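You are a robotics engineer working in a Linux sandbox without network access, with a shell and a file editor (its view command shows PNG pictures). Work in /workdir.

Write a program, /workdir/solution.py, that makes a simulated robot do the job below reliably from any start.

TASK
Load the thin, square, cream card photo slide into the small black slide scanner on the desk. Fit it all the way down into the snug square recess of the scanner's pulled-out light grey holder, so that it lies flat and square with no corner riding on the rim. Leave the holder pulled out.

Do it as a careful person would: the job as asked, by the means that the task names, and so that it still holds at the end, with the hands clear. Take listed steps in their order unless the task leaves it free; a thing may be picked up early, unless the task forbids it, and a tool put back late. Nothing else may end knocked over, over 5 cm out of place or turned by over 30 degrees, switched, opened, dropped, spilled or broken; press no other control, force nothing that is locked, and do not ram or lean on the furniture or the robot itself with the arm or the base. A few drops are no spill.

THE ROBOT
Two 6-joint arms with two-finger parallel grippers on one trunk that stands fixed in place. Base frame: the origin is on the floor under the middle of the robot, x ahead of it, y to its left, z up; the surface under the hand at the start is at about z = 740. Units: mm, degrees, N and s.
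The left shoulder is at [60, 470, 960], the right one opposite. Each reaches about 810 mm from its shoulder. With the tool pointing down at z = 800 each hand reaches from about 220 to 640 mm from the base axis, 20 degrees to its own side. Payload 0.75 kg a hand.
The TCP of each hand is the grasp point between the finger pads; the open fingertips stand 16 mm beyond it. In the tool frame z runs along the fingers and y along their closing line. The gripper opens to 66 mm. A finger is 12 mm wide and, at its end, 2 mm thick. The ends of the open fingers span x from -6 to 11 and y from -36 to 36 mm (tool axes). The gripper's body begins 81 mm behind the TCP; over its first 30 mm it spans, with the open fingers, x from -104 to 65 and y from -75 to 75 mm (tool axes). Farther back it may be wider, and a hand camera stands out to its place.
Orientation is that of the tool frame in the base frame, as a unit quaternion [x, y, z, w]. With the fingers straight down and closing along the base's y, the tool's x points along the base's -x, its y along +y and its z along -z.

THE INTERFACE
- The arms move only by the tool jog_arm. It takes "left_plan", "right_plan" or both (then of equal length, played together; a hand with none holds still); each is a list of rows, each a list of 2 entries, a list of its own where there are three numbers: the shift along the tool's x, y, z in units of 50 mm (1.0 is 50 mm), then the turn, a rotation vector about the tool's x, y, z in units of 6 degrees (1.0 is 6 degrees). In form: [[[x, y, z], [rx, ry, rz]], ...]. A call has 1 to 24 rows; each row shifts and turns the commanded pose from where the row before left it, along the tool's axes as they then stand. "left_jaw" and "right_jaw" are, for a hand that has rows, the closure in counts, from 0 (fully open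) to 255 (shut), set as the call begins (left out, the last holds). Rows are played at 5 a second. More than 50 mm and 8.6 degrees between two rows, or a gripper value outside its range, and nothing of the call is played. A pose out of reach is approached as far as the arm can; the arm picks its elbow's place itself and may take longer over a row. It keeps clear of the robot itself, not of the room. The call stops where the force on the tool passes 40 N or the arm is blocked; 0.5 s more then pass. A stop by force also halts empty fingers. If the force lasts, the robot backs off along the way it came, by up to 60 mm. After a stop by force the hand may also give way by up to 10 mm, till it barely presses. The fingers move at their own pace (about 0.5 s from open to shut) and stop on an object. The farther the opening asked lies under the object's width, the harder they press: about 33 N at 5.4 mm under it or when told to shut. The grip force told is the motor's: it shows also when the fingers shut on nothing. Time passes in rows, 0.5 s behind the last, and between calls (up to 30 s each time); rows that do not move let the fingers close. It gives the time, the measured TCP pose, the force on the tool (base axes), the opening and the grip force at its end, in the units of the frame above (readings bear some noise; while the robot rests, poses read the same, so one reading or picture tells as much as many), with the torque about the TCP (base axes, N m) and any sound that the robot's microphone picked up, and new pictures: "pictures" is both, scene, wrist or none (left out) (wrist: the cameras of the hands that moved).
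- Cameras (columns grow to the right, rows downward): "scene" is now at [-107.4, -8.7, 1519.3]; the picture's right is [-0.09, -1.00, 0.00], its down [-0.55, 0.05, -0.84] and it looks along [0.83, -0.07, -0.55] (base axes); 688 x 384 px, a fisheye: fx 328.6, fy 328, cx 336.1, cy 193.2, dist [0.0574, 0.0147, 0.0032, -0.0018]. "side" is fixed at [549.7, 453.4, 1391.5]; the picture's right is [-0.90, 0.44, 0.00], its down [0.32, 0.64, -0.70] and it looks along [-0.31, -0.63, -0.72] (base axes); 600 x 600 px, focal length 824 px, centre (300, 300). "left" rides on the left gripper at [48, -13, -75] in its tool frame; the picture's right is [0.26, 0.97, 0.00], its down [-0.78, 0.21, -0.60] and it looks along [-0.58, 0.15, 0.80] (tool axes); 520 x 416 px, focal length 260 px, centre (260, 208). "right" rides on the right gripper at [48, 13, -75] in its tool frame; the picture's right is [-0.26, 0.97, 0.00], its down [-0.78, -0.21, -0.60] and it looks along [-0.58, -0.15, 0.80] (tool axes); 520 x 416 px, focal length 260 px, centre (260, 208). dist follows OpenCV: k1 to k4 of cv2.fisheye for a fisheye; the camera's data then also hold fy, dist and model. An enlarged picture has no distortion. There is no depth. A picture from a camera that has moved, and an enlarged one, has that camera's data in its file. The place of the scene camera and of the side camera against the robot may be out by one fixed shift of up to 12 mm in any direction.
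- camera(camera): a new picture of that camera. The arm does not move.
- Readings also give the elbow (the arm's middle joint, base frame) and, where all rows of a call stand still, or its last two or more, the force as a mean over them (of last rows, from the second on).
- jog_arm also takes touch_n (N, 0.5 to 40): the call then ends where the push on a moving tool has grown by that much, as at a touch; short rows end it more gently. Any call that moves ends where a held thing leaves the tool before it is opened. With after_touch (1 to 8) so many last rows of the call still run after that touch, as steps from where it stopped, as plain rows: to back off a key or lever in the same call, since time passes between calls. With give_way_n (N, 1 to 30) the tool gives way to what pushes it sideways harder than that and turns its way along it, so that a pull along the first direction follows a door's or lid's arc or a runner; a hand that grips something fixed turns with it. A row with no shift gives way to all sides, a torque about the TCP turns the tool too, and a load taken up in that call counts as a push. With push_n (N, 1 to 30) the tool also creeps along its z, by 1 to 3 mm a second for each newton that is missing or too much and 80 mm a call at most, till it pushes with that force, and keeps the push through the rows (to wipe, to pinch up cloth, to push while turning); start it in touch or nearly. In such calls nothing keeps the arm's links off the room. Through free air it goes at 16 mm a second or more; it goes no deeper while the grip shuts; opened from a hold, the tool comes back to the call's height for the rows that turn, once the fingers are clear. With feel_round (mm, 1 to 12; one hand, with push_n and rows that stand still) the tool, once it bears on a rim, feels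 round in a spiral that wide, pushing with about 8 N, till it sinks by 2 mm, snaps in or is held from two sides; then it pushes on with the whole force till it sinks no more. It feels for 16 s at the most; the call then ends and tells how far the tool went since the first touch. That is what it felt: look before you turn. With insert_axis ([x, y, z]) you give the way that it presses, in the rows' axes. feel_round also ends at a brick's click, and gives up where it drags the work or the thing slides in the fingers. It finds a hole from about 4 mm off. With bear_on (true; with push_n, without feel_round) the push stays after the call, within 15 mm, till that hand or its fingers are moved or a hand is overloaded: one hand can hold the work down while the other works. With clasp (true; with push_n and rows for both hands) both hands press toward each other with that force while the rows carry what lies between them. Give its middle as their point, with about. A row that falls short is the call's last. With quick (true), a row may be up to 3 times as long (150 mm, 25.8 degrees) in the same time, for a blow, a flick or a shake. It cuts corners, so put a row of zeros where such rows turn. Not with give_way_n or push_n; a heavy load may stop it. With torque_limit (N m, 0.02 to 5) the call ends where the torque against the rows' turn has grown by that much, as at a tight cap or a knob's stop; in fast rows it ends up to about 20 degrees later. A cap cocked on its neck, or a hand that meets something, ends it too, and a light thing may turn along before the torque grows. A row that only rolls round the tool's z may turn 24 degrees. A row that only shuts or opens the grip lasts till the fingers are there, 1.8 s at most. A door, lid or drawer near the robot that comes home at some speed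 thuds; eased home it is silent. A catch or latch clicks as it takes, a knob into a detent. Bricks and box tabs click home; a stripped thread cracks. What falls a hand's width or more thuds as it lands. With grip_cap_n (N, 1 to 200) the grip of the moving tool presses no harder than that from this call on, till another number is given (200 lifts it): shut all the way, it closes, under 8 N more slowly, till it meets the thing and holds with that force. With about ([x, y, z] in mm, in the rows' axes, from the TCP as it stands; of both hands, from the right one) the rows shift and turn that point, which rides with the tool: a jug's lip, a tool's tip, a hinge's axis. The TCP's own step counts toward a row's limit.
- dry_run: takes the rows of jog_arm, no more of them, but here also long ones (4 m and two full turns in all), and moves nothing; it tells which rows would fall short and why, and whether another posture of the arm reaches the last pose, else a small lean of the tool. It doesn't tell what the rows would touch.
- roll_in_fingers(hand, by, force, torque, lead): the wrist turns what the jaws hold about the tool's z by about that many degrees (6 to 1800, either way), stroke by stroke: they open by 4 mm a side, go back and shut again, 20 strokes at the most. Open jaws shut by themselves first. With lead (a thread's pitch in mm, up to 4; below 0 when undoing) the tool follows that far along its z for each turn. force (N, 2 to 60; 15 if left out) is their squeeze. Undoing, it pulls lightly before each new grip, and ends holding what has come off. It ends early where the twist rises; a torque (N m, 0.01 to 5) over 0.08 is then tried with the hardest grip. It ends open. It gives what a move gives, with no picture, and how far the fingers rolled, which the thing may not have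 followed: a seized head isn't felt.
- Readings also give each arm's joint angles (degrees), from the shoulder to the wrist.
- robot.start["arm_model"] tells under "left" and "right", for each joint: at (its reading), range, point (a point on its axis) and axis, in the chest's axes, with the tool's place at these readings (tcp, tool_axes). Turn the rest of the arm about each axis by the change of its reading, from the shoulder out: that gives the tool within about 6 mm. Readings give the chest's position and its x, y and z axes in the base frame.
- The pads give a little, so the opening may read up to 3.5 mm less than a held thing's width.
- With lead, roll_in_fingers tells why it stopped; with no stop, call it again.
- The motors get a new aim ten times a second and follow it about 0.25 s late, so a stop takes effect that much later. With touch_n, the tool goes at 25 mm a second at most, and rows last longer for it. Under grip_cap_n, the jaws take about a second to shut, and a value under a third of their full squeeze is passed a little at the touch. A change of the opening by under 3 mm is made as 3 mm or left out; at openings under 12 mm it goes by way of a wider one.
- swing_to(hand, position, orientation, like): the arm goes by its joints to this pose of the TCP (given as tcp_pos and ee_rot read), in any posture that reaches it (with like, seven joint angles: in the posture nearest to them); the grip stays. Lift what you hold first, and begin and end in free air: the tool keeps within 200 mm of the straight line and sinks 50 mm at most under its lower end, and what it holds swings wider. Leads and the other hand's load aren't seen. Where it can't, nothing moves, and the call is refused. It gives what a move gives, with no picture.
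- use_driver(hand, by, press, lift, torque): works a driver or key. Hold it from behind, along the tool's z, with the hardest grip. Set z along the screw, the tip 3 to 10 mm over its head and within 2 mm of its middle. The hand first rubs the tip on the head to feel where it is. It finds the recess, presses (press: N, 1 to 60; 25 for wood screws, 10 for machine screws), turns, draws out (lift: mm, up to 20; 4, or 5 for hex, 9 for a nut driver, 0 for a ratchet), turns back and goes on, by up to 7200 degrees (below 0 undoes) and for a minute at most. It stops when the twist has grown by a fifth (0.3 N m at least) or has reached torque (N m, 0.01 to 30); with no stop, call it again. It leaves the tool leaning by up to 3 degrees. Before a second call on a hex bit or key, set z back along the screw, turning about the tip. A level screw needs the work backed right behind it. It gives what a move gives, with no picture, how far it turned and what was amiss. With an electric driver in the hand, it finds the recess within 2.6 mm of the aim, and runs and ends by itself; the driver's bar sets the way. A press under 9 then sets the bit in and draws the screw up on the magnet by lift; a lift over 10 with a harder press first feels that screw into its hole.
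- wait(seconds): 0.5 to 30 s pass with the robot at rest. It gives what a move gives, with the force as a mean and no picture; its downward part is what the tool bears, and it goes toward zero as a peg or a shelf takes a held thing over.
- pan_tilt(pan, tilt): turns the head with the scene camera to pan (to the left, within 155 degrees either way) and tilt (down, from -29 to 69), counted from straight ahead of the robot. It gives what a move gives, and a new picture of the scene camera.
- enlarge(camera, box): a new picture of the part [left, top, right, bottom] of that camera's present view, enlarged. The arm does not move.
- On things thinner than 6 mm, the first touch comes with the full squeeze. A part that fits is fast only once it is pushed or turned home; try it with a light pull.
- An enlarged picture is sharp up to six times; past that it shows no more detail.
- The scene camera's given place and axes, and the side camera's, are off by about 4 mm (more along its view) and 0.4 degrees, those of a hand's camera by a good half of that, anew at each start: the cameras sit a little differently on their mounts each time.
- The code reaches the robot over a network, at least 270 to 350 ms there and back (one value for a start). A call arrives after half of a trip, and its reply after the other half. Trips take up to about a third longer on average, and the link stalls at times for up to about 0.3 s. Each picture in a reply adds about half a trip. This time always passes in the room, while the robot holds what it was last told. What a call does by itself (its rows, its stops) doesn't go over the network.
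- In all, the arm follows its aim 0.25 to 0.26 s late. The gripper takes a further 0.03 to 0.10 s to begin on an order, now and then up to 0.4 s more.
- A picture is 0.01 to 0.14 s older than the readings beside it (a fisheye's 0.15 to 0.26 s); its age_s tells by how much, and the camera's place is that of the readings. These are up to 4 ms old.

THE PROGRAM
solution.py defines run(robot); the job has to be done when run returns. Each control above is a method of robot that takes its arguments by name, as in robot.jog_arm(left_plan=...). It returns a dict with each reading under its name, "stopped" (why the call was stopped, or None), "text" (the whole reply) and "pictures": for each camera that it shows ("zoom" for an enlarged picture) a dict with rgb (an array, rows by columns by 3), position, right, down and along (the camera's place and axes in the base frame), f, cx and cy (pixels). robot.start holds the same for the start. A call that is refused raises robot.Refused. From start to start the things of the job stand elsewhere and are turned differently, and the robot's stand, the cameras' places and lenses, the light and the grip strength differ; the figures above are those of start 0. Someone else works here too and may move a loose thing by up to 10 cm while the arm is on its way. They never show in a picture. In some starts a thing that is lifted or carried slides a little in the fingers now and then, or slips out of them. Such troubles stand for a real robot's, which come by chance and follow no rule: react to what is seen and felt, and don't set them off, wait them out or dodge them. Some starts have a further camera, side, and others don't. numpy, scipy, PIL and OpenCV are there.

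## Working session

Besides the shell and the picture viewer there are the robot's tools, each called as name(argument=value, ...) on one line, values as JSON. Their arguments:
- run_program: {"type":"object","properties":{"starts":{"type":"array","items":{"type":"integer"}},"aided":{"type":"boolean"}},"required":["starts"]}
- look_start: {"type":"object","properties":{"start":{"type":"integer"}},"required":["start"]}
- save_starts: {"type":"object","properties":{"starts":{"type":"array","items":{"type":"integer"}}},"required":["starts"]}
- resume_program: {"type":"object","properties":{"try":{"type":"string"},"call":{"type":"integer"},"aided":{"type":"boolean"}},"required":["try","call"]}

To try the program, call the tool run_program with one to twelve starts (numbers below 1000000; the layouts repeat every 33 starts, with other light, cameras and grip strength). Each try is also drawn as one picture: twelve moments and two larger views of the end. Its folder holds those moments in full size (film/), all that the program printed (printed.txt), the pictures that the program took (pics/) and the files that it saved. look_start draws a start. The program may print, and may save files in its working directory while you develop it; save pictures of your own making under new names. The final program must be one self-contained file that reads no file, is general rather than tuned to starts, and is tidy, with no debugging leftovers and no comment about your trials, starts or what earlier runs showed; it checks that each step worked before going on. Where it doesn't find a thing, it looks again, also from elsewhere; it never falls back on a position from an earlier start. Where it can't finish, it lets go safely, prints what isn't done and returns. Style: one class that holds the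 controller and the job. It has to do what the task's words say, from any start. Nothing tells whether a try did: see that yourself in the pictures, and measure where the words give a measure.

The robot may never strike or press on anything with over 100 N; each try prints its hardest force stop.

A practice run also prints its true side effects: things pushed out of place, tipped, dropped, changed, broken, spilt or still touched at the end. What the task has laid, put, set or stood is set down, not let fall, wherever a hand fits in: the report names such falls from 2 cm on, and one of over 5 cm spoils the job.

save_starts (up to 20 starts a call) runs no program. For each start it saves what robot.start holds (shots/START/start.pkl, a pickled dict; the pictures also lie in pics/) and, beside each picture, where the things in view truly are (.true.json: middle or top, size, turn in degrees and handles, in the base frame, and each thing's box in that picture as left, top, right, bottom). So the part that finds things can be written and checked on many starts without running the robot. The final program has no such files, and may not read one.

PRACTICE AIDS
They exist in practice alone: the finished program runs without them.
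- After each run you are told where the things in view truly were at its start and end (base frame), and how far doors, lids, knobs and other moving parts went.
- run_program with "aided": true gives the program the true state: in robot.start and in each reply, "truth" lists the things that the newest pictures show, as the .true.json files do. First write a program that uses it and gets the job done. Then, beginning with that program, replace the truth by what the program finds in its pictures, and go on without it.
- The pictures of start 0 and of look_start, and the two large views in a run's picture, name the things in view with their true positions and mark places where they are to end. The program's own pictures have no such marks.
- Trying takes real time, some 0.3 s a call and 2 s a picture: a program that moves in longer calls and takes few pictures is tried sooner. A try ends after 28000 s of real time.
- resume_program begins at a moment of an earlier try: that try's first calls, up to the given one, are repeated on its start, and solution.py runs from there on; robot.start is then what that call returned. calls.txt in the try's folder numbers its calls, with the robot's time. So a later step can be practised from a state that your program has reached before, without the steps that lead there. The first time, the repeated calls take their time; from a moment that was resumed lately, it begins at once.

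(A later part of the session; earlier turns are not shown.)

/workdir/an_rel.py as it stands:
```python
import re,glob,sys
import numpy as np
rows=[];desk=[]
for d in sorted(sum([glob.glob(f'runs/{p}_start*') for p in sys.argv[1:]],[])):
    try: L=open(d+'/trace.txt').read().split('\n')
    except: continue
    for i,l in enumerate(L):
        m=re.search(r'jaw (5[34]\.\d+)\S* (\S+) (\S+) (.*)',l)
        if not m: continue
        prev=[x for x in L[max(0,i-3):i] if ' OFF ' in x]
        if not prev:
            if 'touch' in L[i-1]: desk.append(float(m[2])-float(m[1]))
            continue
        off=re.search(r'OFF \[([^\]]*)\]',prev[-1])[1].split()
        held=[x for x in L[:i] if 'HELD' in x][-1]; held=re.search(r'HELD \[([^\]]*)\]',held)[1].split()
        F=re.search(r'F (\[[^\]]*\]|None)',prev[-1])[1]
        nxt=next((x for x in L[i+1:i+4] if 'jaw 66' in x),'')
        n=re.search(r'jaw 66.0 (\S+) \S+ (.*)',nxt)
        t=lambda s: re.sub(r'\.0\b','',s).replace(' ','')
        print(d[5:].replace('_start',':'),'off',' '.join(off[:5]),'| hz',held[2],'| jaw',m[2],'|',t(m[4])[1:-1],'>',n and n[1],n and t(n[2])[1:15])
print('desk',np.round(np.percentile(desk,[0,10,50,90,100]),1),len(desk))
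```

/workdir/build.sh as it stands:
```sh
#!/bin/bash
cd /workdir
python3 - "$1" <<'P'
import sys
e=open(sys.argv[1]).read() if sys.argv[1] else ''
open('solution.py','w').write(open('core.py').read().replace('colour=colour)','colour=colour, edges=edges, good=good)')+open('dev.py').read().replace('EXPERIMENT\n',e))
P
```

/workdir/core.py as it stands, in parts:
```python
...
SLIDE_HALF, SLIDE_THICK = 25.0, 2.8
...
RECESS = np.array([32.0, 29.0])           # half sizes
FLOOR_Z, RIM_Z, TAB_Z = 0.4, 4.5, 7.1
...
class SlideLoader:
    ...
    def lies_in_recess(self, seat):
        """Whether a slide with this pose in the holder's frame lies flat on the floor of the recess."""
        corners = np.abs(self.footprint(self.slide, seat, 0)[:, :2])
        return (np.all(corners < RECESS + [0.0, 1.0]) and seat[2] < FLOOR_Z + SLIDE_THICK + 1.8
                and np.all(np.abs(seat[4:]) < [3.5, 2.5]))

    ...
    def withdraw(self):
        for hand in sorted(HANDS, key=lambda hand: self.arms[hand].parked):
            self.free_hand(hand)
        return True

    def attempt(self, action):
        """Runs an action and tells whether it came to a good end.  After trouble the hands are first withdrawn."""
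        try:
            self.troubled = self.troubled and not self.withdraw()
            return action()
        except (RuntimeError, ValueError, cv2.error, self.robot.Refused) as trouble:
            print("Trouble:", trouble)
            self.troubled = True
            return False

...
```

run_program(starts=[136,137,138,149,150,156,158,163], aided=true)

```text
start 136: the program ran to its end; ended at 132 s after 77 calls; force stops 0; side effects: none; picture: runs/036_start136/film.png
truly, at the start (base frame, mm): beach slide middle [340.0, -150.0, 741.0], turned -167.0 degrees; slide scanner holder well top [430.0, 50.0, 762.0], turned -90.0 degrees; slide scanner power button middle [520.0, 80.0, 851.0], slid to -0.0 (shut 0.0, open 3.0); slide scanner scan button middle [520.0, 20.0, 851.0], slid to -0.0 (shut 0.0, open 3.0); slide scanner holder middle [412.0, 50.0, 764.0], slid to 85.0 (shut 0.0, open 85.0); slide scanner middle [525.0, 50.0, 795.0], turned -90.0 degrees; wireless memory key middle [223.0, 250.0, 747.0], turned -90.0 degrees; slide scanner cord middle [661.0, 141.0, 784.0]
truly, at the end (base frame, mm): beach slide middle [429.0, 50.0, 765.0], turned 180.0 degrees; slide scanner holder well top [430.0, 50.0, 762.0], turned -90.0 degrees; wireless memory key middle [223.0, 250.0, 747.0], turned -90.0 degrees; slide scanner power button middle [520.0, 80.0, 851.0], slid to -0.0 (shut 0.0, open 3.0); slide scanner holder middle [412.0, 50.0, 764.0], slid to 84.7 (shut 0.0, open 85.0); slide scanner scan button middle [520.0, 20.0, 851.0], slid to -0.0 (shut 0.0, open 3.0); slide scanner middle [525.0, 50.0, 795.0], turned -90.0 degrees; slide scanner cord middle [661.0, 142.0, 784.0]
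truly, parts that move: slide scanner power button slides from 0 (shut) to 3 (open) mm: -0 at the start, -0 to -0 on the way, -0 at the end; slide scanner scan button slides from 0 (shut) to 3 (open) mm: -0 at the start, -0 to -0 on the way, -0 at the end; slide scanner holder slides from 0 (shut) to 85 (open) mm: 85 at the start, 84.7 to 85 on the way, 84.7 at the end
Trouble: stopped in row 4 (left hand): the held thing left the tool; the commanded pose is now the measured one
The slide lies flat and square in the recess.

start 137: the program ran to its end; ended at 128 s after 73 calls; force stops 0; side effects: none; picture: runs/036_start137/film.png
truly, at the start (base frame, mm): beach slide middle [413.0, -6.0, 741.0], turned -97.0 degrees; slide scanner holder well top [480.0, 50.0, 762.0], turned -90.0 degrees; slide scanner power button middle [570.0, 80.0, 851.0], slid to -0.0 (shut 0.0, open 3.0); slide scanner holder middle [462.0, 50.0, 764.0], slid to 85.0 (shut 0.0, open 85.0); slide scanner scan button middle [570.0, 20.0, 851.0], slid to -0.0 (shut 0.0, open 3.0); wireless memory key middle [500.0, 250.0, 747.0], turned -90.0 degrees; slide scanner middle [575.0, 50.0, 795.0], turned -90.0 degrees
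truly, at the end (base frame, mm): beach slide middle [481.0, 51.0, 765.0], turned -89.0 degrees; slide scanner holder well top [480.0, 51.0, 762.0], turned -90.0 degrees; wireless memory key middle [500.0, 250.0, 747.0], turned -90.0 degrees; slide scanner power button middle [570.0, 80.0, 851.0], slid to -0.0 (shut 0.0, open 3.0); slide scanner holder middle [462.0, 51.0, 764.0], slid to 84.6 (shut 0.0, open 85.0); slide scanner scan button middle [570.0, 20.0, 851.0], slid to -0.0 (shut 0.0, open 3.0); slide scanner middle [575.0, 50.0, 795.0], turned -90.0 degrees
truly, parts that move: slide scanner power button slides from 0 (shut) to 3 (open) mm: -0 at the start, -0 to -0 on the way, -0 at the end; slide scanner holder slides from 0 (shut) to 85 (open) mm: 85 at the start, 84.6 to 85 on the way, 84.6 at the end; slide scanner scan button slides from 0 (shut) to 3 (open) mm: -0 at the start, -0 to -0 on the way, -0 at the end
The slide lies flat and square in the recess.

start 138: the program ran to its end; ended at 147 s after 80 calls; force stops 0; side effects: none; picture: runs/036_start138/film.png
truly, at the start (base frame, mm): beach slide middle [392.0, -122.0, 741.0], turned -40.0 degrees; slide scanner holder well top [480.0, 50.0, 762.0], turned -90.0 degrees; wireless memory key middle [430.0, 159.0, 747.0], turned -90.0 degrees; slide scanner holder middle [462.0, 50.0, 764.0], slid to 85.0 (shut 0.0, open 85.0); slide scanner power button middle [570.0, 80.0, 851.0], slid to -0.0 (shut 0.0, open 3.0); slide scanner scan button middle [570.0, 20.0, 851.0], slid to -0.0 (shut 0.0, open 3.0); slide scanner middle [575.0, 50.0, 795.0], turned -90.0 degrees; slide scanner cord middle [711.0, 141.0, 784.0]
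truly, at the end (base frame, mm): beach slide middle [479.0, 51.0, 765.0], turned 0.0 degrees; slide scanner holder well top [480.0, 50.0, 762.0], turned -90.0 degrees; wireless memory key middle [430.0, 159.0, 747.0], turned -90.0 degrees; slide scanner power button middle [570.0, 80.0, 851.0], slid to -0.0 (shut 0.0, open 3.0); slide scanner holder middle [462.0, 51.0, 764.0], slid to 85.0 (shut 0.0, open 85.0); slide scanner scan button middle [570.0, 20.0, 851.0], slid to -0.0 (shut 0.0, open 3.0); slide scanner middle [575.0, 50.0, 795.0], turned -90.0 degrees
truly, parts that move: slide scanner holder slides from 0 (shut) to 85 (open) mm: 85 at the start, 85 to 85 on the way, 85 at the end; slide scanner power button slides from 0 (shut) to 3 (open) mm: -0 at the start, -0 to -0 on the way, -0 at the end; slide scanner scan button slides from 0 (shut) to 3 (open) mm: -0 at the start, -0 to -0 on the way, -0 at the end
Trouble: stopped in row 11 (right hand): the held thing left the tool; the commanded pose is now the measured one
Trouble: the slide is no longer where it was
The slide lies flat and square in the recess.

start 149: the program ran to its end; ended at 97 s after 58 calls; force stops 0; side effects: none; picture: runs/036_start149/film.png
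truly, at the start (base frame, mm): beach slide middle [256.0, 57.0, 741.0], turned 118.0 degrees; slide scanner holder well top [269.0, 339.0, 762.0], turned -45.0 degrees; slide scanner power button middle [311.0, 424.0, 851.0], slid to -0.0 (shut 0.0, open 3.0); slide scanner scan button middle [354.0, 382.0, 851.0], slid to -0.0 (shut 0.0, open 3.0); slide scanner middle [336.0, 407.0, 795.0], turned -45.0 degrees; slide scanner cord middle [367.0, 567.0, 784.0]; slide scanner holder middle [256.0, 327.0, 764.0], slid to 85.0 (shut 0.0, open 85.0); slide scanner plug middle [368.0, 651.0, 753.0], turned -45.0 degrees
truly, at the end (base frame, mm): beach slide middle [269.0, 338.0, 765.0], turned 135.0 degrees; slide scanner holder well top [268.0, 340.0, 762.0], turned -45.0 degrees; slide scanner scan button middle [353.0, 382.0, 851.0], slid to -0.0 (shut 0.0, open 3.0); slide scanner power button middle [311.0, 424.0, 851.0], slid to -0.0 (shut 0.0, open 3.0); slide scanner middle [336.0, 407.0, 795.0], turned -45.0 degrees; slide scanner holder middle [256.0, 327.0, 764.0], slid to 85.0 (shut 0.0, open 85.0); slide scanner cord middle [367.0, 567.0, 784.0]; slide scanner plug middle [368.0, 651.0, 753.0], turned -45.0 degrees
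truly, parts that move: slide scanner power button slides from 0 (shut) to 3 (open) mm: -0 at the start, -0 to -0 on the way, -0 at the end; slide scanner scan button slides from 0 (shut) to 3 (open) mm: -0 at the start, -0 to -0 on the way, -0 at the end; slide scanner holder slides from 0 (shut) to 85 (open) mm: 85 at the start, 85 to 85 on the way, 85 at the end
The slide lies flat and square in the recess.

start 150: the program ran to its end; ended at 98 s after 60 calls; force stops 0; side effects: none; picture: runs/036_start150/film.png
truly, at the start (base frame, mm): beach slide middle [287.0, -208.0, 741.0], turned 97.0 degrees; slide scanner holder well top [430.0, 50.0, 762.0], turned -90.0 degrees; slide scanner power button middle [520.0, 80.0, 851.0], slid to -0.0 (shut 0.0, open 3.0); slide scanner scan button middle [520.0, 20.0, 851.0], slid to -0.0 (shut 0.0, open 3.0); slide scanner holder middle [412.0, 50.0, 764.0], slid to 85.0 (shut 0.0, open 85.0); wireless memory key middle [380.0, 100.0, 747.0], turned -90.0 degrees; slide scanner middle [525.0, 50.0, 795.0], turned -90.0 degrees; slide scanner cord middle [661.0, 142.0, 784.0]
truly, at the end (base frame, mm): beach slide middle [430.0, 50.0, 765.0], turned 90.0 degrees; slide scanner holder well top [430.0, 50.0, 762.0], turned -90.0 degrees; slide scanner power button middle [520.0, 80.0, 851.0], slid to -0.0 (shut 0.0, open 3.0); wireless memory key middle [380.0, 100.0, 747.0], turned -90.0 degrees; slide scanner holder middle [412.0, 50.0, 764.0], slid to 85.0 (shut 0.0, open 85.0); slide scanner scan button middle [520.0, 20.0, 851.0], slid to -0.0 (shut 0.0, open 3.0); slide scanner middle [525.0, 50.0, 795.0], turned -90.0 degrees; slide scanner cord middle [661.0, 142.0, 784.0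]
truly, parts that move: slide scanner power button slides from 0 (shut) to 3 (open) mm: -0 at the start, -0 to -0 on the way, -0 at the end; slide scanner scan button slides from 0 (shut) to 3 (open) mm: -0 at the start, -0 to -0 on the way, -0 at the end; slide scanner holder slides from 0 (shut) to 85 (open) mm: 85 at the start, 85 to 85 on the way, 85 at the end
The slide lies flat and square in the recess.

start 156: the program ran to its end; ended at 110 s after 69 calls; force stops 0; side effects: none; picture: runs/036_start156/film.png
truly, at the start (base frame, mm): beach slide middle [430.0, -36.0, 741.0], turned 157.0 degrees; slide scanner holder well top [480.0, 50.0, 762.0], turned -90.0 degrees; wireless memory key middle [342.0, 250.0, 747.0], turned -90.0 degrees; slide scanner power button middle [570.0, 80.0, 851.0], slid to -0.0 (shut 0.0, open 3.0); slide scanner holder middle [462.0, 50.0, 764.0], slid to 85.0 (shut 0.0, open 85.0); slide scanner scan button middle [570.0, 20.0, 851.0], slid to -0.0 (shut 0.0, open 3.0); slide scanner middle [575.0, 50.0, 795.0], turned -90.0 degrees
truly, at the end (base frame, mm): beach slide middle [480.0, 51.0, 765.0], turned 90.0 degrees; slide scanner holder well top [480.0, 50.0, 762.0], turned -90.0 degrees; wireless memory key middle [342.0, 250.0, 747.0], turned -90.0 degrees; slide scanner power button middle [570.0, 80.0, 851.0], slid to -0.0 (shut 0.0, open 3.0); slide scanner holder middle [462.0, 50.0, 764.0], slid to 85.0 (shut 0.0, open 85.0); slide scanner scan button middle [570.0, 20.0, 851.0], slid to -0.0 (shut 0.0, open 3.0); slide scanner middle [575.0, 50.0, 795.0], turned -90.0 degrees
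truly, parts that move: slide scanner power button slides from 0 (shut) to 3 (open) mm: -0 at the start, -0 to -0 on the way, -0 at the end; slide scanner holder slides from 0 (shut) to 85 (open) mm: 85 at the start, 85 to 85 on the way, 85 at the end; slide scanner scan button slides from 0 (shut) to 3 (open) mm: -0 at the start, -0 to -0 on the way, -0 at the end
The slide lies flat and square in the recess.

start 158: the program ran to its end; ended at 115 s after 69 calls; force stops 0; side effects: none; picture: runs/036_start158/film.png
truly, at the start (base frame, mm): beach slide middle [416.0, -76.0, 741.0], turned -28.0 degrees; slide scanner holder well top [430.0, 50.0, 762.0], turned -90.0 degrees; slide scanner power button middle [520.0, 80.0, 851.0], slid to -0.0 (shut 0.0, open 3.0); wireless memory key middle [380.0, 177.0, 747.0], turned -90.0 degrees; slide scanner scan button middle [520.0, 20.0, 851.0], slid to -0.0 (shut 0.0, open 3.0); slide scanner holder middle [412.0, 50.0, 764.0], slid to 85.0 (shut 0.0, open 85.0); slide scanner middle [525.0, 50.0, 795.0], turned -90.0 degrees; slide scanner cord middle [661.0, 141.0, 784.0]; slide scanner plug middle [720.0, 200.0, 753.0], turned -90.0 degrees
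truly, at the end (base frame, mm): beach slide middle [430.0, 51.0, 765.0], turned 0.0 degrees; slide scanner holder well top [430.0, 51.0, 762.0], turned -90.0 degrees; wireless memory key middle [380.0, 177.0, 747.0], turned -90.0 degrees; slide scanner power button middle [520.0, 80.0, 851.0], slid to -0.0 (shut 0.0, open 3.0); slide scanner holder middle [412.0, 51.0, 764.0], slid to 84.8 (shut 0.0, open 85.0); slide scanner scan button middle [520.0, 20.0, 851.0], slid to -0.0 (shut 0.0, open 3.0); slide scanner middle [525.0, 50.0, 795.0], turned -90.0 degrees; slide scanner cord middle [661.0, 141.0, 784.0]
truly, parts that move: slide scanner power button slides from 0 (shut) to 3 (open) mm: -0 at the start, -0 to -0 on the way, -0 at the end; slide scanner scan button slides from 0 (shut) to 3 (open) mm: -0 at the start, -0 to -0 on the way, -0 at the end; slide scanner holder slides from 0 (shut) to 85 (open) mm: 85 at the start, 84.8 to 85 on the way, 84.8 at the end
Trouble: the slide is no longer where it was
The slide lies flat and square in the recess.

start 163: the program ran to its end; ended at 117 s after 67 calls; force stops 0; side effects: none; picture: runs/036_start163/film.png
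truly, at the start (base frame, mm): beach slide middle [583.0, -224.0, 741.0], turned 72.0 degrees; slide scanner holder well top [430.0, 50.0, 762.0], turned -90.0 degrees; slide scanner scan button middle [520.0, 20.0, 851.0], slid to -0.0 (shut 0.0, open 3.0); slide scanner power button middle [520.0, 80.0, 851.0], slid to -0.0 (shut 0.0, open 3.0); slide scanner holder middle [412.0, 50.0, 764.0], slid to 85.0 (shut 0.0, open 85.0); slide scanner middle [525.0, 50.0, 795.0], turned -90.0 degrees
truly, at the end (base frame, mm): beach slide middle [430.0, 50.0, 765.0], turned 90.0 degrees; slide scanner holder well top [430.0, 50.0, 762.0], turned -90.0 degrees; wireless memory key middle [539.0, 250.0, 747.0], turned -90.0 degrees; slide scanner power button middle [520.0, 80.0, 851.0], slid to -0.0 (shut 0.0, open 3.0); slide scanner holder middle [412.0, 50.0, 764.0], slid to 85.0 (shut 0.0, open 85.0); slide scanner middle [525.0, 50.0, 795.0], turned -90.0 degrees; slide scanner scan button middle [520.0, 20.0, 851.0], slid to -0.0 (shut 0.0, open 3.0); slide scanner cord middle [661.0, 141.0, 784.0]
truly, parts that move: slide scanner scan button slides from 0 (shut) to 3 (open) mm: -0 at the start, -0 to -0 on the way, -0 at the end; slide scanner power button slides from 0 (shut) to 3 (open) mm: -0 at the start, -0 to -0 on the way, -0 at the end; slide scanner holder slides from 0 (shut) to 85 (open) mm: 85 at the start, 85 to 85 on the way, 85 at the end
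The slide lies flat and square in the recess.
```

```bash
cd /workdir && python3 an_rel.py 036; for d in runs/036_start*; do echo -n "${d#runs/036_start}: "; grep OFF $d/trace.txt | tail -n +3 | sed -E 's/.*OFF \[ *([^]]*)\].*/\1/' | awk '{printf "(%s %s %s %s) ",$1,$2,$3,$4}'; grep SEAT $d/trace.txt | tail -1 | sed -E 's/.*SEAT (.*) \(.*/\1/; s/ +/ /g'; done
```

```text
036:136 off -0.5 -0.6 6.2 -0.1 0.7 | hz 1.2 | jaw 53.0 | [429,50,765],180,0,[763,766] > 66.0 [429,50,765],1
036:137 off -0.1 0.7 6.7 90.2 0. | hz 1.9 | jaw 53.0 | [481,51,765],-89,0,[763,766] > 66.0 [481,51,765],-
036:138 off -0.4 0.7 7.2 -179.8 -0.1 | hz 1.3 | jaw 53.0 | [479,51,765],0,0,[763,766] > 66.0 [479,51,765],0
036:149 off -1. -1.3 7.9 -89.7 0.1 | hz 1.3 | jaw 53.2 | [269,338,765],135,0,[763,766] > 66.1 [269,338,765],
036:150 off -0.1 -0.3 6.7 -89.6 0.4 | hz 1.5 | jaw 53.1 | [430,50,765],90,0,[763,766] > 66.0 [430,50,765],9
036:156 off 0.5 0.9 8. -90. 0.1 | hz 0.9 | jaw 53.1 | [480,51,765],90,0,[763,766] > 65.9 [480,51,765],9
036:158 off -1.3 0.5 6.6 -179.9 -0.2 | hz 1.5 | jaw 53.2 | [430,51,765],0,0,[763,766] > 66.0 [430,51,765],0
036:163 off -0.2 0.2 8.4 -89.9 -0.1 | hz 1.7 | jaw 53.3 | [430,50,765],90,0,[763,766] > 65.9 [430,50,765],9
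desk [-0.4 -0.3 -0.3 -0.1  0. ] 7
136: (-0.5 -0.6 6.2 -0.1) [-2.1 -0.4 3.6 -0. 1. 0. ] pushed -0.5
137: (-0.1 0.7 6.7 90.2) [-0.7 -0.1 3.8 1. 1.5 0.4] pushed -1.1
138: (-0.4 0.7 7.2 -179.8) [-0.5 0. 3.4 0.4 2. 0.3] pushed -0.7
149: (-1. -1.3 7.9 -89.7) [-1.1 -1.6 3.2 0.2 2. 0.4] pushed -0.4
150: (-0.1 -0.3 6.7 -89.6) [-1.5 -0.1 3.8 0.3 1.1 -0.1] pushed -0.9
156: (-1. 1.2 4.6 -89.9) (-0.5 -0.3 9.1 -90.1) (0.9 -0.7 9.9 -90.1) (0.5 0.9 8. -90.) [ 0.3 0.7 3.3 -0.1 1.9 -0. ] pushed -3.2
158: (-1.3 0.5 6.6 -179.9) [-1.7 -0.2 3.8 0.6 1.3 0.3] pushed -1.9
163: (-0.2 0.9 6.1 -89.9) (1.2 -1.5 9.3 -90.2) (-0.2 0.2 8.4 -89.9) [ 0.1 -0.4 3.3 0.2 2.1 0.3] pushed -0.6
```

```bash
cd /workdir && cat > an_seat.py <<'E'
import re,glob,sys,numpy as np
np.set_printoptions(precision=1,suppress=True,linewidth=200)
good=[];bad=[]
for p in ('028','029','030','031','032','033','034','035','036'):
  for d in glob.glob(f'runs/{p}_start*'):
    try: L=open(d+'/trace.txt').read().split('\n')
    except: continue
    for i,l in enumerate(L):
        m=re.search(r'SEAT \[([^\]]*)\] pushed (\S+) \(\[([^\]]*)\], (\S+), (\S+), ',l)
        if not m: continue
        s=np.array(m[1].split(),float); z=float(m[3].split(',')[2]); tilt=float(m[5])
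        (good if z<=765 and tilt<1 else bad).append(np.r_[s,float(m[2]),z,tilt])
good=np.array(good);bad=np.array(bad)
print(len(good)); print(np.percentile(good[:,:7],[0,2,50,98,100],axis=0))
b=bad[(np.abs(bad[:,0])<14)&(np.abs(bad[:,1])<8)]; print(b[np.argsort(b[:,2])][:14])
E
python3 an_seat.py
```

```text
171
[[-3.3 -2.9  2.5 -5.8  0.7 -0.2 -5.1]
 [-3.2 -2.1  2.6 -5.5  1.  -0.1 -3.6]
 [ 0.1 -0.2  3.3  1.   1.5  0.3  1.6]
 [ 2.8  1.9  3.9  6.2  2.2  0.7  8.7]
 [ 3.9  2.1  4.2  6.8  2.2  0.7 11.2]]
[[  0.6  -2.7   5.3   5.9   1.6  -4.2   1.1 768.    5. ]
 [  0.4  -2.7   5.5   5.9   1.6  -4.2   1.4 768.    5. ]
 [  8.1   0.2   5.7   7.7  -3.9   0.   -3.1 768.    6. ]
 [ -8.8   0.6   5.9  -3.2   6.6  -0.4  -0.1 768.    6. ]
 [ -9.   -3.5   5.9   1.3   7.2   0.1   4.7 768.    6. ]
 [ -0.8  -2.6   6.    5.9   1.1  -3.6   3.9 768.    5. ]
 [  8.    0.1   6.    7.7  -3.6  -0.1  -3.5 768.    6. ]
 [ -9.2  -3.6   6.    1.1   6.6   0.2   4.5 768.    6. ]
 [ -9.5  -3.5   6.2   1.2   6.5   0.1   4.1 768.    6. ]
 [ -9.5   0.6   6.2  -3.3   6.4  -0.5   0.6 768.    6. ]
 [-10.6   0.4   6.5  -3.1   5.7  -0.2  -0.1 768.    6. ]
 [  7.8   0.4   6.5   7.7  -3.5  -0.2  -2.3 768.    6. ]
 [  4.2   6.2   6.6 -14.7   0.6   3.7  -2.9 768.    7. ]
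 [  4.2   6.2   6.8 -14.8   0.5   3.2  -3.4 768.    7. ]]
```

```bash
cd /workdir && python3 - <<'P'
s=open('core.py').read()
def rep(old,new):
    global s
    assert s.count(old)==1,(s.count(old),old)
    s=s.replace(old,new)
rep('''        return (np.all(corners < RECESS + [0.0, 1.0]) and seat[2] < FLOOR_Z + SLIDE_THICK + 1.8
                and np.all(np.abs(seat[4:]) < [3.5, 2.5]))''','''        return (np.all(corners < RECESS + 2.5) and seat[2] < FLOOR_Z + SLIDE_THICK + 1.6
                and np.all(np.abs(seat[4:]) < [3.5, 2.2]))''')
rep('''            self.troubled = self.troubled and not self.withdraw()
            return action()''','''            if self.troubled:
                self.withdraw()
                self.troubled = False
            return action()''')
open('core.py','w').write(s)
P
./build.sh; python3 -c "import solution"; awk 'length>120{c++} END{print c}' core.py
cat > res.sh <<'E'
#!/bin/bash
# res.sh NNN : one line of events per run
for d in runs/$1_start*; do echo -n "${d#runs/$1_start}: "; grep -oE 'TROUBLE [A-Za-z]*\(.{0,50}|DRAG|TAKEOFF|PULL|SETDOWN|Traceback' $d/trace.txt | sed -E 's/TROUBLE [A-Za-z]*\(.//; s/stopped in row [0-9]+ .(l|r).*the held.*/slip-\1/; s/the slide is no longer.*/moved/' | tr '\n' ';'; echo -n " OFFs $(grep -c OFF $d/trace.txt)"; echo; done
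E
chmod +x res.sh
```

```text
14
```

run_program(starts=[170,179,182,188,189,190,191,192,196,167,166,172], aided=true)

```text
start 170: the program ran to its end; ended at 301 s after 162 calls; force stops 0; side effects: none; picture: runs/037_start170/film.png
truly, at the start (base frame, mm): beach slide middle [413.0, -6.0, 741.0], turned -97.0 degrees; slide scanner holder well top [480.0, 50.0, 762.0], turned -90.0 degrees; slide scanner power button middle [570.0, 80.0, 851.0], slid to -0.0 (shut 0.0, open 3.0); slide scanner holder middle [462.0, 50.0, 764.0], slid to 85.0 (shut 0.0, open 85.0); wireless memory key middle [500.0, 250.0, 747.0], turned -90.0 degrees; slide scanner scan button middle [570.0, 20.0, 851.0], slid to -0.0 (shut 0.0, open 3.0); slide scanner middle [575.0, 50.0, 795.0], turned -90.0 degrees; slide scanner cord middle [711.0, 142.0, 784.0]
truly, at the end (base frame, mm): beach slide middle [482.0, 49.0, 765.0], turned 0.0 degrees; slide scanner holder well top [481.0, 49.0, 762.0], turned -90.0 degrees; wireless memory key middle [500.0, 250.0, 747.0], turned -90.0 degrees; slide scanner power button middle [569.0, 80.0, 851.0], slid to -0.0 (shut 0.0, open 3.0); slide scanner holder middle [463.0, 49.0, 764.0], slid to 83.3 (shut 0.0, open 85.0); slide scanner scan button middle [570.0, 20.0, 851.0], slid to -0.0 (shut 0.0, open 3.0); slide scanner middle [575.0, 50.0, 795.0], turned -90.0 degrees
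truly, parts that move: slide scanner power button slides from 0 (shut) to 3 (open) mm: -0 at the start, -0 to -0 on the way, -0 at the end; slide scanner holder slides from 0 (shut) to 85 (open) mm: 85 at the start, 15.8 to 85 on the way, 83.3 at the end; slide scanner scan button slides from 0 (shut) to 3 (open) mm: -0 at the start, -0 to -0 on the way, -0 at the end
Trouble: the slide is no longer where it was
The slide lies flat and square in the recess.

start 179: the program ran to its end; ended at 145 s after 80 calls; force stops 0; side effects: none; picture: runs/037_start179/film.png
truly, at the start (base frame, mm): beach slide middle [402.0, -23.0, 741.0], turned 131.0 degrees; slide scanner holder well top [430.0, 50.0, 762.0], turned -90.0 degrees; slide scanner power button middle [520.0, 80.0, 851.0], slid to -0.0 (shut 0.0, open 3.0); slide scanner scan button middle [520.0, 20.0, 851.0], slid to -0.0 (shut 0.0, open 3.0); wireless memory key middle [446.0, 250.0, 747.0], turned -90.0 degrees; slide scanner holder middle [412.0, 50.0, 764.0], slid to 85.0 (shut 0.0, open 85.0); slide scanner middle [525.0, 50.0, 795.0], turned -90.0 degrees; slide scanner cord middle [661.0, 142.0, 784.0]; slide scanner plug middle [720.0, 200.0, 753.0], turned -90.0 degrees
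truly, at the end (base frame, mm): beach slide middle [429.0, 51.0, 765.0], turned 180.0 degrees; slide scanner holder well top [430.0, 51.0, 762.0], turned -90.0 degrees; wireless memory key middle [446.0, 250.0, 747.0], turned -90.0 degrees; slide scanner power button middle [520.0, 80.0, 851.0], slid to -0.0 (shut 0.0, open 3.0); slide scanner holder middle [412.0, 51.0, 764.0], slid to 85.0 (shut 0.0, open 85.0); slide scanner middle [525.0, 50.0, 795.0], turned -90.0 degrees; slide scanner scan button middle [520.0, 20.0, 851.0], slid to -0.0 (shut 0.0, open 3.0); slide scanner cord middle [660.0, 141.0, 784.0]
truly, parts that move: slide scanner power button slides from 0 (shut) to 3 (open) mm: -0 at the start, -0 to -0 on the way, -0 at the end; slide scanner scan button slides from 0 (shut) to 3 (open) mm: -0 at the start, -0 to -0 on the way, -0 at the end; slide scanner holder slides from 0 (shut) to 85 (open) mm: 85 at the start, 85 to 85 on the way, 85 at the end
The slide lies flat and square in the recess.

start 182: the program ran to its end; ended at 105 s after 61 calls; force stops 0; side effects: none; picture: runs/037_start182/film.png
truly, at the start (base frame, mm): beach slide middle [256.0, 57.0, 741.0], turned 118.0 degrees; slide scanner holder well top [269.0, 339.0, 762.0], turned -45.0 degrees; slide scanner scan button middle [354.0, 382.0, 851.0], slid to -0.0 (shut 0.0, open 3.0); slide scanner power button middle [311.0, 424.0, 851.0], slid to -0.0 (shut 0.0, open 3.0); slide scanner middle [336.0, 407.0, 795.0], turned -45.0 degrees; slide scanner cord middle [367.0, 567.0, 784.0]; slide scanner holder middle [256.0, 327.0, 764.0], slid to 85.0 (shut 0.0, open 85.0); slide scanner plug middle [368.0, 651.0, 753.0], turned -45.0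 degrees
truly, at the end (base frame, mm): beach slide middle [269.0, 340.0, 765.0], turned 135.0 degrees; slide scanner holder well top [269.0, 339.0, 762.0], turned -45.0 degrees; slide scanner scan button middle [354.0, 382.0, 851.0], slid to -0.0 (shut 0.0, open 3.0); slide scanner power button middle [311.0, 424.0, 851.0], slid to -0.0 (shut 0.0, open 3.0); slide scanner middle [336.0, 406.0, 795.0], turned -45.0 degrees; slide scanner holder middle [256.0, 327.0, 764.0], slid to 84.8 (shut 0.0, open 85.0); slide scanner cord middle [367.0, 567.0, 784.0]; slide scanner plug middle [368.0, 651.0, 753.0], turned -45.0 degrees
truly, parts that move: slide scanner scan button slides from 0 (shut) to 3 (open) mm: -0 at the start, -0 to -0 on the way, -0 at the end; slide scanner power button slides from 0 (shut) to 3 (open) mm: -0 at the start, -0 to -0 on the way, -0 at the end; slide scanner holder slides from 0 (shut) to 85 (open) mm: 85 at the start, 84.8 to 85 on the way, 84.8 at the end
The slide lies flat and square in the recess.

start 188: the program ran to its end; ended at 190 s after 108 calls; force stops 0; side effects: none; picture: runs/037_start188/film.png
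truly, at the start (base frame, mm): beach slide middle [509.0, -175.0, 741.0], turned 152.0 degrees; slide scanner holder well top [430.0, 50.0, 762.0], turned -90.0 degrees; slide scanner power button middle [520.0, 80.0, 851.0], slid to -0.0 (shut 0.0, open 3.0); slide scanner scan button middle [520.0, 20.0, 851.0], slid to -0.0 (shut 0.0, open 3.0); slide scanner holder middle [412.0, 50.0, 764.0], slid to 85.0 (shut 0.0, open 85.0); slide scanner middle [525.0, 50.0, 795.0], turned -90.0 degrees; wireless memory key middle [528.0, 250.0, 747.0], turned -90.0 degrees; slide scanner cord middle [661.0, 141.0, 784.0]
truly, at the end (base frame, mm): beach slide middle [429.0, 50.0, 765.0], turned -180.0 degrees; slide scanner holder well top [429.0, 50.0, 762.0], turned -90.0 degrees; wireless memory key middle [528.0, 250.0, 747.0], turned -90.0 degrees; slide scanner power button middle [519.0, 80.0, 851.0], slid to -0.0 (shut 0.0, open 3.0); slide scanner holder middle [411.0, 50.0, 764.0], slid to 84.9 (shut 0.0, open 85.0); slide scanner scan button middle [519.0, 20.0, 851.0], slid to -0.0 (shut 0.0, open 3.0); slide scanner middle [524.0, 50.0, 795.0], turned -90.0 degrees; slide scanner cord middle [660.0, 141.0, 784.0]
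truly, parts that move: slide scanner power button slides from 0 (shut) to 3 (open) mm: -0 at the start, -0 to -0 on the way, -0 at the end; slide scanner scan button slides from 0 (shut) to 3 (open) mm: -0 at the start, -0 to -0 on the way, -0 at the end; slide scanner holder slides from 0 (shut) to 85 (open) mm: 85 at the start, 51.9 to 85 on the way, 84.9 at the end
Trouble: the holder is not where it was
The slide lies flat and square in the recess.

start 189: the program ran to its end; ended at 204 s after 109 calls; force stops 0; side effects: none; picture: runs/037_start189/film.png
truly, at the start (base frame, mm): beach slide middle [430.0, -36.0, 741.0], turned 157.0 degrees; slide scanner holder well top [480.0, 50.0, 762.0], turned -90.0 degrees; wireless memory key middle [342.0, 250.0, 747.0], turned -90.0 degrees; slide scanner power button middle [570.0, 80.0, 851.0], slid to -0.0 (shut 0.0, open 3.0); slide scanner holder middle [462.0, 50.0, 764.0], slid to 85.0 (shut 0.0, open 85.0); slide scanner scan button middle [570.0, 20.0, 851.0], slid to -0.0 (shut 0.0, open 3.0); slide scanner middle [575.0, 50.0, 795.0], turned -90.0 degrees
truly, at the end (base frame, mm): beach slide middle [479.0, 51.0, 765.0], turned 180.0 degrees; slide scanner holder well top [480.0, 51.0, 762.0], turned -91.0 degrees; wireless memory key middle [342.0, 250.0, 747.0], turned -90.0 degrees; slide scanner power button middle [570.0, 80.0, 851.0], slid to -0.0 (shut 0.0, open 3.0); slide scanner holder middle [462.0, 52.0, 764.0], slid to 84.9 (shut 0.0, open 85.0); slide scanner scan button middle [569.0, 20.0, 851.0], slid to -0.0 (shut 0.0, open 3.0); slide scanner middle [575.0, 50.0, 795.0], turned -91.0 degrees
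truly, parts that move: slide scanner power button slides from 0 (shut) to 3 (open) mm: -0 at the start, -0 to -0 on the way, -0 at the end; slide scanner holder slides from 0 (shut) to 85 (open) mm: 85 at the start, 84.9 to 85 on the way, 84.9 at the end; slide scanner scan button slides from 0 (shut) to 3 (open) mm: -0 at the start, -0 to -0 on the way, -0 at the end
Trouble: stopped in row 10 (right hand): the held thing left the tool; the commanded pose is now the measured one
Trouble: stopped in row 10 (left hand): the held thing left the tool; the commanded pose is now the measured one
The slide lies flat and square in the recess.

start 190: the program ran to its end; ended at 156 s after 92 calls; force stops 0; side effects: none; picture: runs/037_start190/film.png
truly, at the start (base frame, mm): beach slide middle [558.0, -131.0, 741.0], turned 45.0 degrees; slide scanner holder well top [480.0, 50.0, 762.0], turned -90.0 degrees; slide scanner power button middle [570.0, 80.0, 851.0], slid to -0.0 (shut 0.0, open 3.0); slide scanner holder middle [462.0, 50.0, 764.0], slid to 85.0 (shut 0.0, open 85.0); slide scanner scan button middle [570.0, 20.0, 851.0], slid to -0.0 (shut 0.0, open 3.0); slide scanner middle [575.0, 50.0, 795.0], turned -90.0 degrees; wireless memory key middle [467.0, 250.0, 747.0], turned -90.0 degrees; slide scanner cord middle [711.0, 142.0, 784.0]; slide scanner plug middle [770.0, 200.0, 753.0], turned -90.0 degrees
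truly, at the end (base frame, mm): beach slide middle [476.0, 50.0, 765.0], turned -2.0 degrees; slide scanner holder well top [482.0, 50.0, 762.0], turned -91.0 degrees; wireless memory key middle [467.0, 250.0, 747.0], turned -90.0 degrees; slide scanner power button middle [570.0, 79.0, 851.0], slid to -0.0 (shut 0.0, open 3.0); slide scanner holder middle [464.0, 50.0, 764.0], slid to 82.3 (shut 0.0, open 85.0); slide scanner scan button middle [569.0, 19.0, 851.0], slid to -0.0 (shut 0.0, open 3.0); slide scanner middle [575.0, 49.0, 795.0], turned -91.0 degrees
truly, parts that move: slide scanner power button slides from 0 (shut) to 3 (open) mm: -0 at the start, -0 to -0 on the way, -0 at the end; slide scanner holder slides from 0 (shut) to 85 (open) mm: 85 at the start, 77.4 to 85 on the way, 82.3 at the end; slide scanner scan button slides from 0 (shut) to 3 (open) mm: -0 at the start, -0 to -0 on the way, -0 at the end
Trouble: the slide is no longer where it was
The slide lies flat and square in the recess.

start 191: the program ran to its end; ended at 136 s after 82 calls; force stops 0; side effects: none; picture: runs/037_start191/film.png
truly, at the start (base frame, mm): beach slide middle [416.0, -76.0, 741.0], turned -28.0 degrees; slide scanner holder well top [430.0, 50.0, 762.0], turned -90.0 degrees; slide scanner power button middle [520.0, 80.0, 851.0], slid to -0.0 (shut 0.0, open 3.0); slide scanner holder middle [412.0, 50.0, 764.0], slid to 85.0 (shut 0.0, open 85.0); slide scanner scan button middle [520.0, 20.0, 851.0], slid to -0.0 (shut 0.0, open 3.0); wireless memory key middle [380.0, 177.0, 747.0], turned -90.0 degrees; slide scanner middle [525.0, 50.0, 795.0], turned -90.0 degrees
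truly, at the end (base frame, mm): beach slide middle [431.0, 51.0, 765.0], turned -1.0 degrees; slide scanner holder well top [430.0, 52.0, 762.0], turned -91.0 degrees; wireless memory key middle [380.0, 177.0, 747.0], turned -90.0 degrees; slide scanner power button middle [520.0, 81.0, 851.0], slid to -0.0 (shut 0.0, open 3.0); slide scanner holder middle [411.0, 52.0, 764.0], slid to 85.0 (shut 0.0, open 85.0); slide scanner scan button middle [519.0, 21.0, 851.0], slid to -0.0 (shut 0.0, open 3.0); slide scanner middle [525.0, 50.0, 795.0], turned -91.0 degrees; slide scanner cord middle [660.0, 141.0, 784.0]
truly, parts that move: slide scanner power button slides from 0 (shut) to 3 (open) mm: -0 at the start, -0 to -0 on the way, -0 at the end; slide scanner holder slides from 0 (shut) to 85 (open) mm: 85 at the start, 85 to 85 on the way, 85 at the end; slide scanner scan button slides from 0 (shut) to 3 (open) mm: -0 at the start, -0 to -0 on the way, -0 at the end
Trouble: the slide is no longer where it was
The slide lies flat and square in the recess.

start 192: the program ran to its end; ended at 157 s after 90 calls; force stops 0; side effects: none; picture: runs/037_start192/film.png
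truly, at the start (base frame, mm): beach slide middle [229.0, 51.0, 741.0], turned -91.0 degrees; slide scanner holder well top [269.0, 339.0, 762.0], turned -45.0 degrees; slide scanner power button middle [311.0, 424.0, 851.0], slid to -0.0 (shut 0.0, open 3.0); slide scanner scan button middle [354.0, 382.0, 851.0], slid to -0.0 (shut 0.0, open 3.0); slide scanner middle [336.0, 407.0, 795.0], turned -45.0 degrees; slide scanner cord middle [367.0, 567.0, 784.0]; slide scanner holder middle [256.0, 327.0, 764.0], slid to 85.0 (shut 0.0, open 85.0); slide scanner plug middle [368.0, 651.0, 753.0], turned -45.0 degrees
truly, at the end (base frame, mm): beach slide middle [269.0, 339.0, 765.0], turned 44.0 degrees; slide scanner holder well top [270.0, 340.0, 762.0], turned -46.0 degrees; slide scanner scan button middle [354.0, 381.0, 851.0], slid to -0.0 (shut 0.0, open 3.0); slide scanner power button middle [312.0, 423.0, 851.0], slid to -0.0 (shut 0.0, open 3.0); slide scanner middle [336.0, 405.0, 795.0], turned -46.0 degrees; slide scanner holder middle [257.0, 327.0, 764.0], slid to 83.4 (shut 0.0, open 85.0); slide scanner cord middle [368.0, 566.0, 783.0]; slide scanner plug middle [368.0, 650.0, 753.0], turned -45.0 degrees
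truly, parts that move: slide scanner power button slides from 0 (shut) to 3 (open) mm: -0 at the start, -0 to -0 on the way, -0 at the end; slide scanner scan button slides from 0 (shut) to 3 (open) mm: -0 at the start, -0 to -0 on the way, -0 at the end; slide scanner holder slides from 0 (shut) to 85 (open) mm: 85 at the start, 83.4 to 85 on the way, 83.4 at the end
Trouble: the slide is no longer where it was
The slide lies flat and square in the recess.

start 196: the program ran to its end; ended at 163 s after 91 calls; force stops 0; side effects: none; picture: runs/037_start196/film.png
truly, at the start (base frame, mm): beach slide middle [583.0, -224.0, 741.0], turned 72.0 degrees; slide scanner holder well top [430.0, 50.0, 762.0], turned -90.0 degrees; slide scanner power button middle [520.0, 80.0, 851.0], slid to -0.0 (shut 0.0, open 3.0); slide scanner scan button middle [520.0, 20.0, 851.0], slid to -0.0 (shut 0.0, open 3.0); slide scanner holder middle [412.0, 50.0, 764.0], slid to 85.0 (shut 0.0, open 85.0); slide scanner middle [525.0, 50.0, 795.0], turned -90.0 degrees; wireless memory key middle [539.0, 250.0, 747.0], turned -90.0 degrees; slide scanner cord middle [661.0, 141.0, 784.0]
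truly, at the end (base frame, mm): beach slide middle [431.0, 50.0, 765.0], turned 90.0 degrees; slide scanner holder well top [431.0, 50.0, 762.0], turned -90.0 degrees; wireless memory key middle [539.0, 250.0, 747.0], turned -90.0 degrees; slide scanner power button middle [520.0, 80.0, 851.0], slid to -0.0 (shut 0.0, open 3.0); slide scanner holder middle [412.0, 50.0, 764.0], slid to 84.5 (shut 0.0, open 85.0); slide scanner middle [525.0, 50.0, 795.0], turned -90.0 degrees; slide scanner scan button middle [520.0, 20.0, 851.0], slid to -0.0 (shut 0.0, open 3.0); slide scanner cord middle [661.0, 141.0, 784.0]
truly, parts that move: slide scanner power button slides from 0 (shut) to 3 (open) mm: -0 at the start, -0 to -0 on the way, -0 at the end; slide scanner scan button slides from 0 (shut) to 3 (open) mm: -0 at the start, -0 to -0 on the way, -0 at the end; slide scanner holder slides from 0 (shut) to 85 (open) mm: 85 at the start, 84.5 to 85 on the way, 84.5 at the end
Trouble: stopped in row 20 (right hand): the held thing left the tool; the commanded pose is now the measured one
Trouble: the slide is no longer where it was
The slide lies flat and square in the recess.

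start 167: the program ran to its end; ended at 108 s after 63 calls; force stops 0; side effects: none; picture: runs/037_start167/film.png
truly, at the start (base frame, mm): beach slide middle [233.0, -129.0, 741.0], turned -126.0 degrees; slide scanner holder well top [380.0, 100.0, 762.0], turned -90.0 degrees; slide scanner scan button middle [470.0, 70.0, 851.0], slid to -0.0 (shut 0.0, open 3.0); slide scanner power button middle [470.0, 130.0, 851.0], slid to -0.0 (shut 0.0, open 3.0); slide scanner holder middle [362.0, 100.0, 764.0], slid to 85.0 (shut 0.0, open 85.0); slide scanner middle [475.0, 100.0, 795.0], turned -90.0 degrees; wireless memory key middle [330.0, 198.0, 747.0], turned -90.0 degrees; slide scanner cord middle [611.0, 192.0, 784.0]
truly, at the end (base frame, mm): beach slide middle [379.0, 99.0, 765.0], turned -90.0 degrees; slide scanner holder well top [380.0, 99.0, 762.0], turned -90.0 degrees; wireless memory key middle [330.0, 198.0, 747.0], turned -90.0 degrees; slide scanner power button middle [470.0, 130.0, 851.0], slid to -0.0 (shut 0.0, open 3.0); slide scanner scan button middle [470.0, 70.0, 851.0], slid to -0.0 (shut 0.0, open 3.0); slide scanner holder middle [362.0, 99.0, 764.0], slid to 84.8 (shut 0.0, open 85.0); slide scanner middle [475.0, 100.0, 795.0], turned -90.0 degrees; slide scanner cord middle [611.0, 192.0, 784.0]
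truly, parts that move: slide scanner scan button slides from 0 (shut) to 3 (open) mm: -0 at the start, -0 to -0 on the way, -0 at the end; slide scanner power button slides from 0 (shut) to 3 (open) mm: -0 at the start, -0 to -0 on the way, -0 at the end; slide scanner holder slides from 0 (shut) to 85 (open) mm: 85 at the start, 84.8 to 85 on the way, 84.8 at the end
The slide lies flat and square in the recess.

start 166: the program ran to its end; ended at 109 s after 67 calls; force stops 0; side effects: none; picture: runs/037_start166/film.png
truly, at the start (base frame, mm): beach slide middle [461.0, -54.0, 741.0], turned 169.0 degrees; slide scanner holder well top [480.0, 100.0, 762.0], turned -90.0 degrees; slide scanner power button middle [570.0, 130.0, 851.0], slid to -0.0 (shut 0.0, open 3.0); slide scanner holder middle [462.0, 100.0, 764.0], slid to 85.0 (shut 0.0, open 85.0); slide scanner scan button middle [570.0, 70.0, 851.0], slid to -0.0 (shut 0.0, open 3.0); wireless memory key middle [354.0, 300.0, 747.0], turned -90.0 degrees; slide scanner middle [575.0, 100.0, 795.0], turned -90.0 degrees; slide scanner cord middle [711.0, 192.0, 784.0]
truly, at the end (base frame, mm): beach slide middle [479.0, 100.0, 765.0], turned 180.0 degrees; slide scanner holder well top [480.0, 100.0, 762.0], turned -90.0 degrees; wireless memory key middle [354.0, 300.0, 747.0], turned -90.0 degrees; slide scanner power button middle [570.0, 130.0, 851.0], slid to -0.0 (shut 0.0, open 3.0); slide scanner holder middle [462.0, 100.0, 764.0], slid to 84.5 (shut 0.0, open 85.0); slide scanner scan button middle [570.0, 70.0, 851.0], slid to -0.0 (shut 0.0, open 3.0); slide scanner middle [575.0, 100.0, 795.0], turned -90.0 degrees
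truly, parts that move: slide scanner power button slides from 0 (shut) to 3 (open) mm: -0 at the start, -0 to -0 on the way, -0 at the end; slide scanner holder slides from 0 (shut) to 85 (open) mm: 85 at the start, 84.3 to 85 on the way, 84.5 at the end; slide scanner scan button slides from 0 (shut) to 3 (open) mm: -0 at the start, -0 to -0 on the way, -0 at the end
The slide lies flat and square in the recess.

start 172: the program ran to its end; ended at 101 s after 60 calls; force stops 0; side effects: none; picture: runs/037_start172/film.png
truly, at the start (base frame, mm): beach slide middle [460.0, -125.0, 741.0], turned 37.0 degrees; slide scanner holder well top [430.0, 100.0, 762.0], turned -90.0 degrees; slide scanner power button middle [520.0, 130.0, 851.0], slid to -0.0 (shut 0.0, open 3.0); slide scanner scan button middle [520.0, 70.0, 851.0], slid to -0.0 (shut 0.0, open 3.0); slide scanner holder middle [412.0, 100.0, 764.0], slid to 85.0 (shut 0.0, open 85.0); slide scanner middle [525.0, 100.0, 795.0], turned -90.0 degrees; wireless memory key middle [470.0, 300.0, 747.0], turned -90.0 degrees; slide scanner cord middle [661.0, 191.0, 784.0]
truly, at the end (base frame, mm): beach slide middle [429.0, 100.0, 765.0], turned 0.0 degrees; slide scanner holder well top [430.0, 100.0, 762.0], turned -90.0 degrees; wireless memory key middle [470.0, 300.0, 747.0], turned -90.0 degrees; slide scanner power button middle [520.0, 130.0, 851.0], slid to -0.0 (shut 0.0, open 3.0); slide scanner holder middle [412.0, 100.0, 764.0], slid to 84.7 (shut 0.0, open 85.0); slide scanner scan button middle [520.0, 70.0, 851.0], slid to -0.0 (shut 0.0, open 3.0); slide scanner middle [525.0, 100.0, 795.0], turned -90.0 degrees; slide scanner cord middle [661.0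, 191.0, 784.0]
truly, parts that move: slide scanner power button slides from 0 (shut) to 3 (open) mm: -0 at the start, -0 to -0 on the way, -0 at the end; slide scanner scan button slides from 0 (shut) to 3 (open) mm: -0 at the start, -0 to -0 on the way, -0 at the end; slide scanner holder slides from 0 (shut) to 85 (open) mm: 85 at the start, 84.7 to 85 on the way, 84.7 at the end
The slide lies flat and square in the recess.
```

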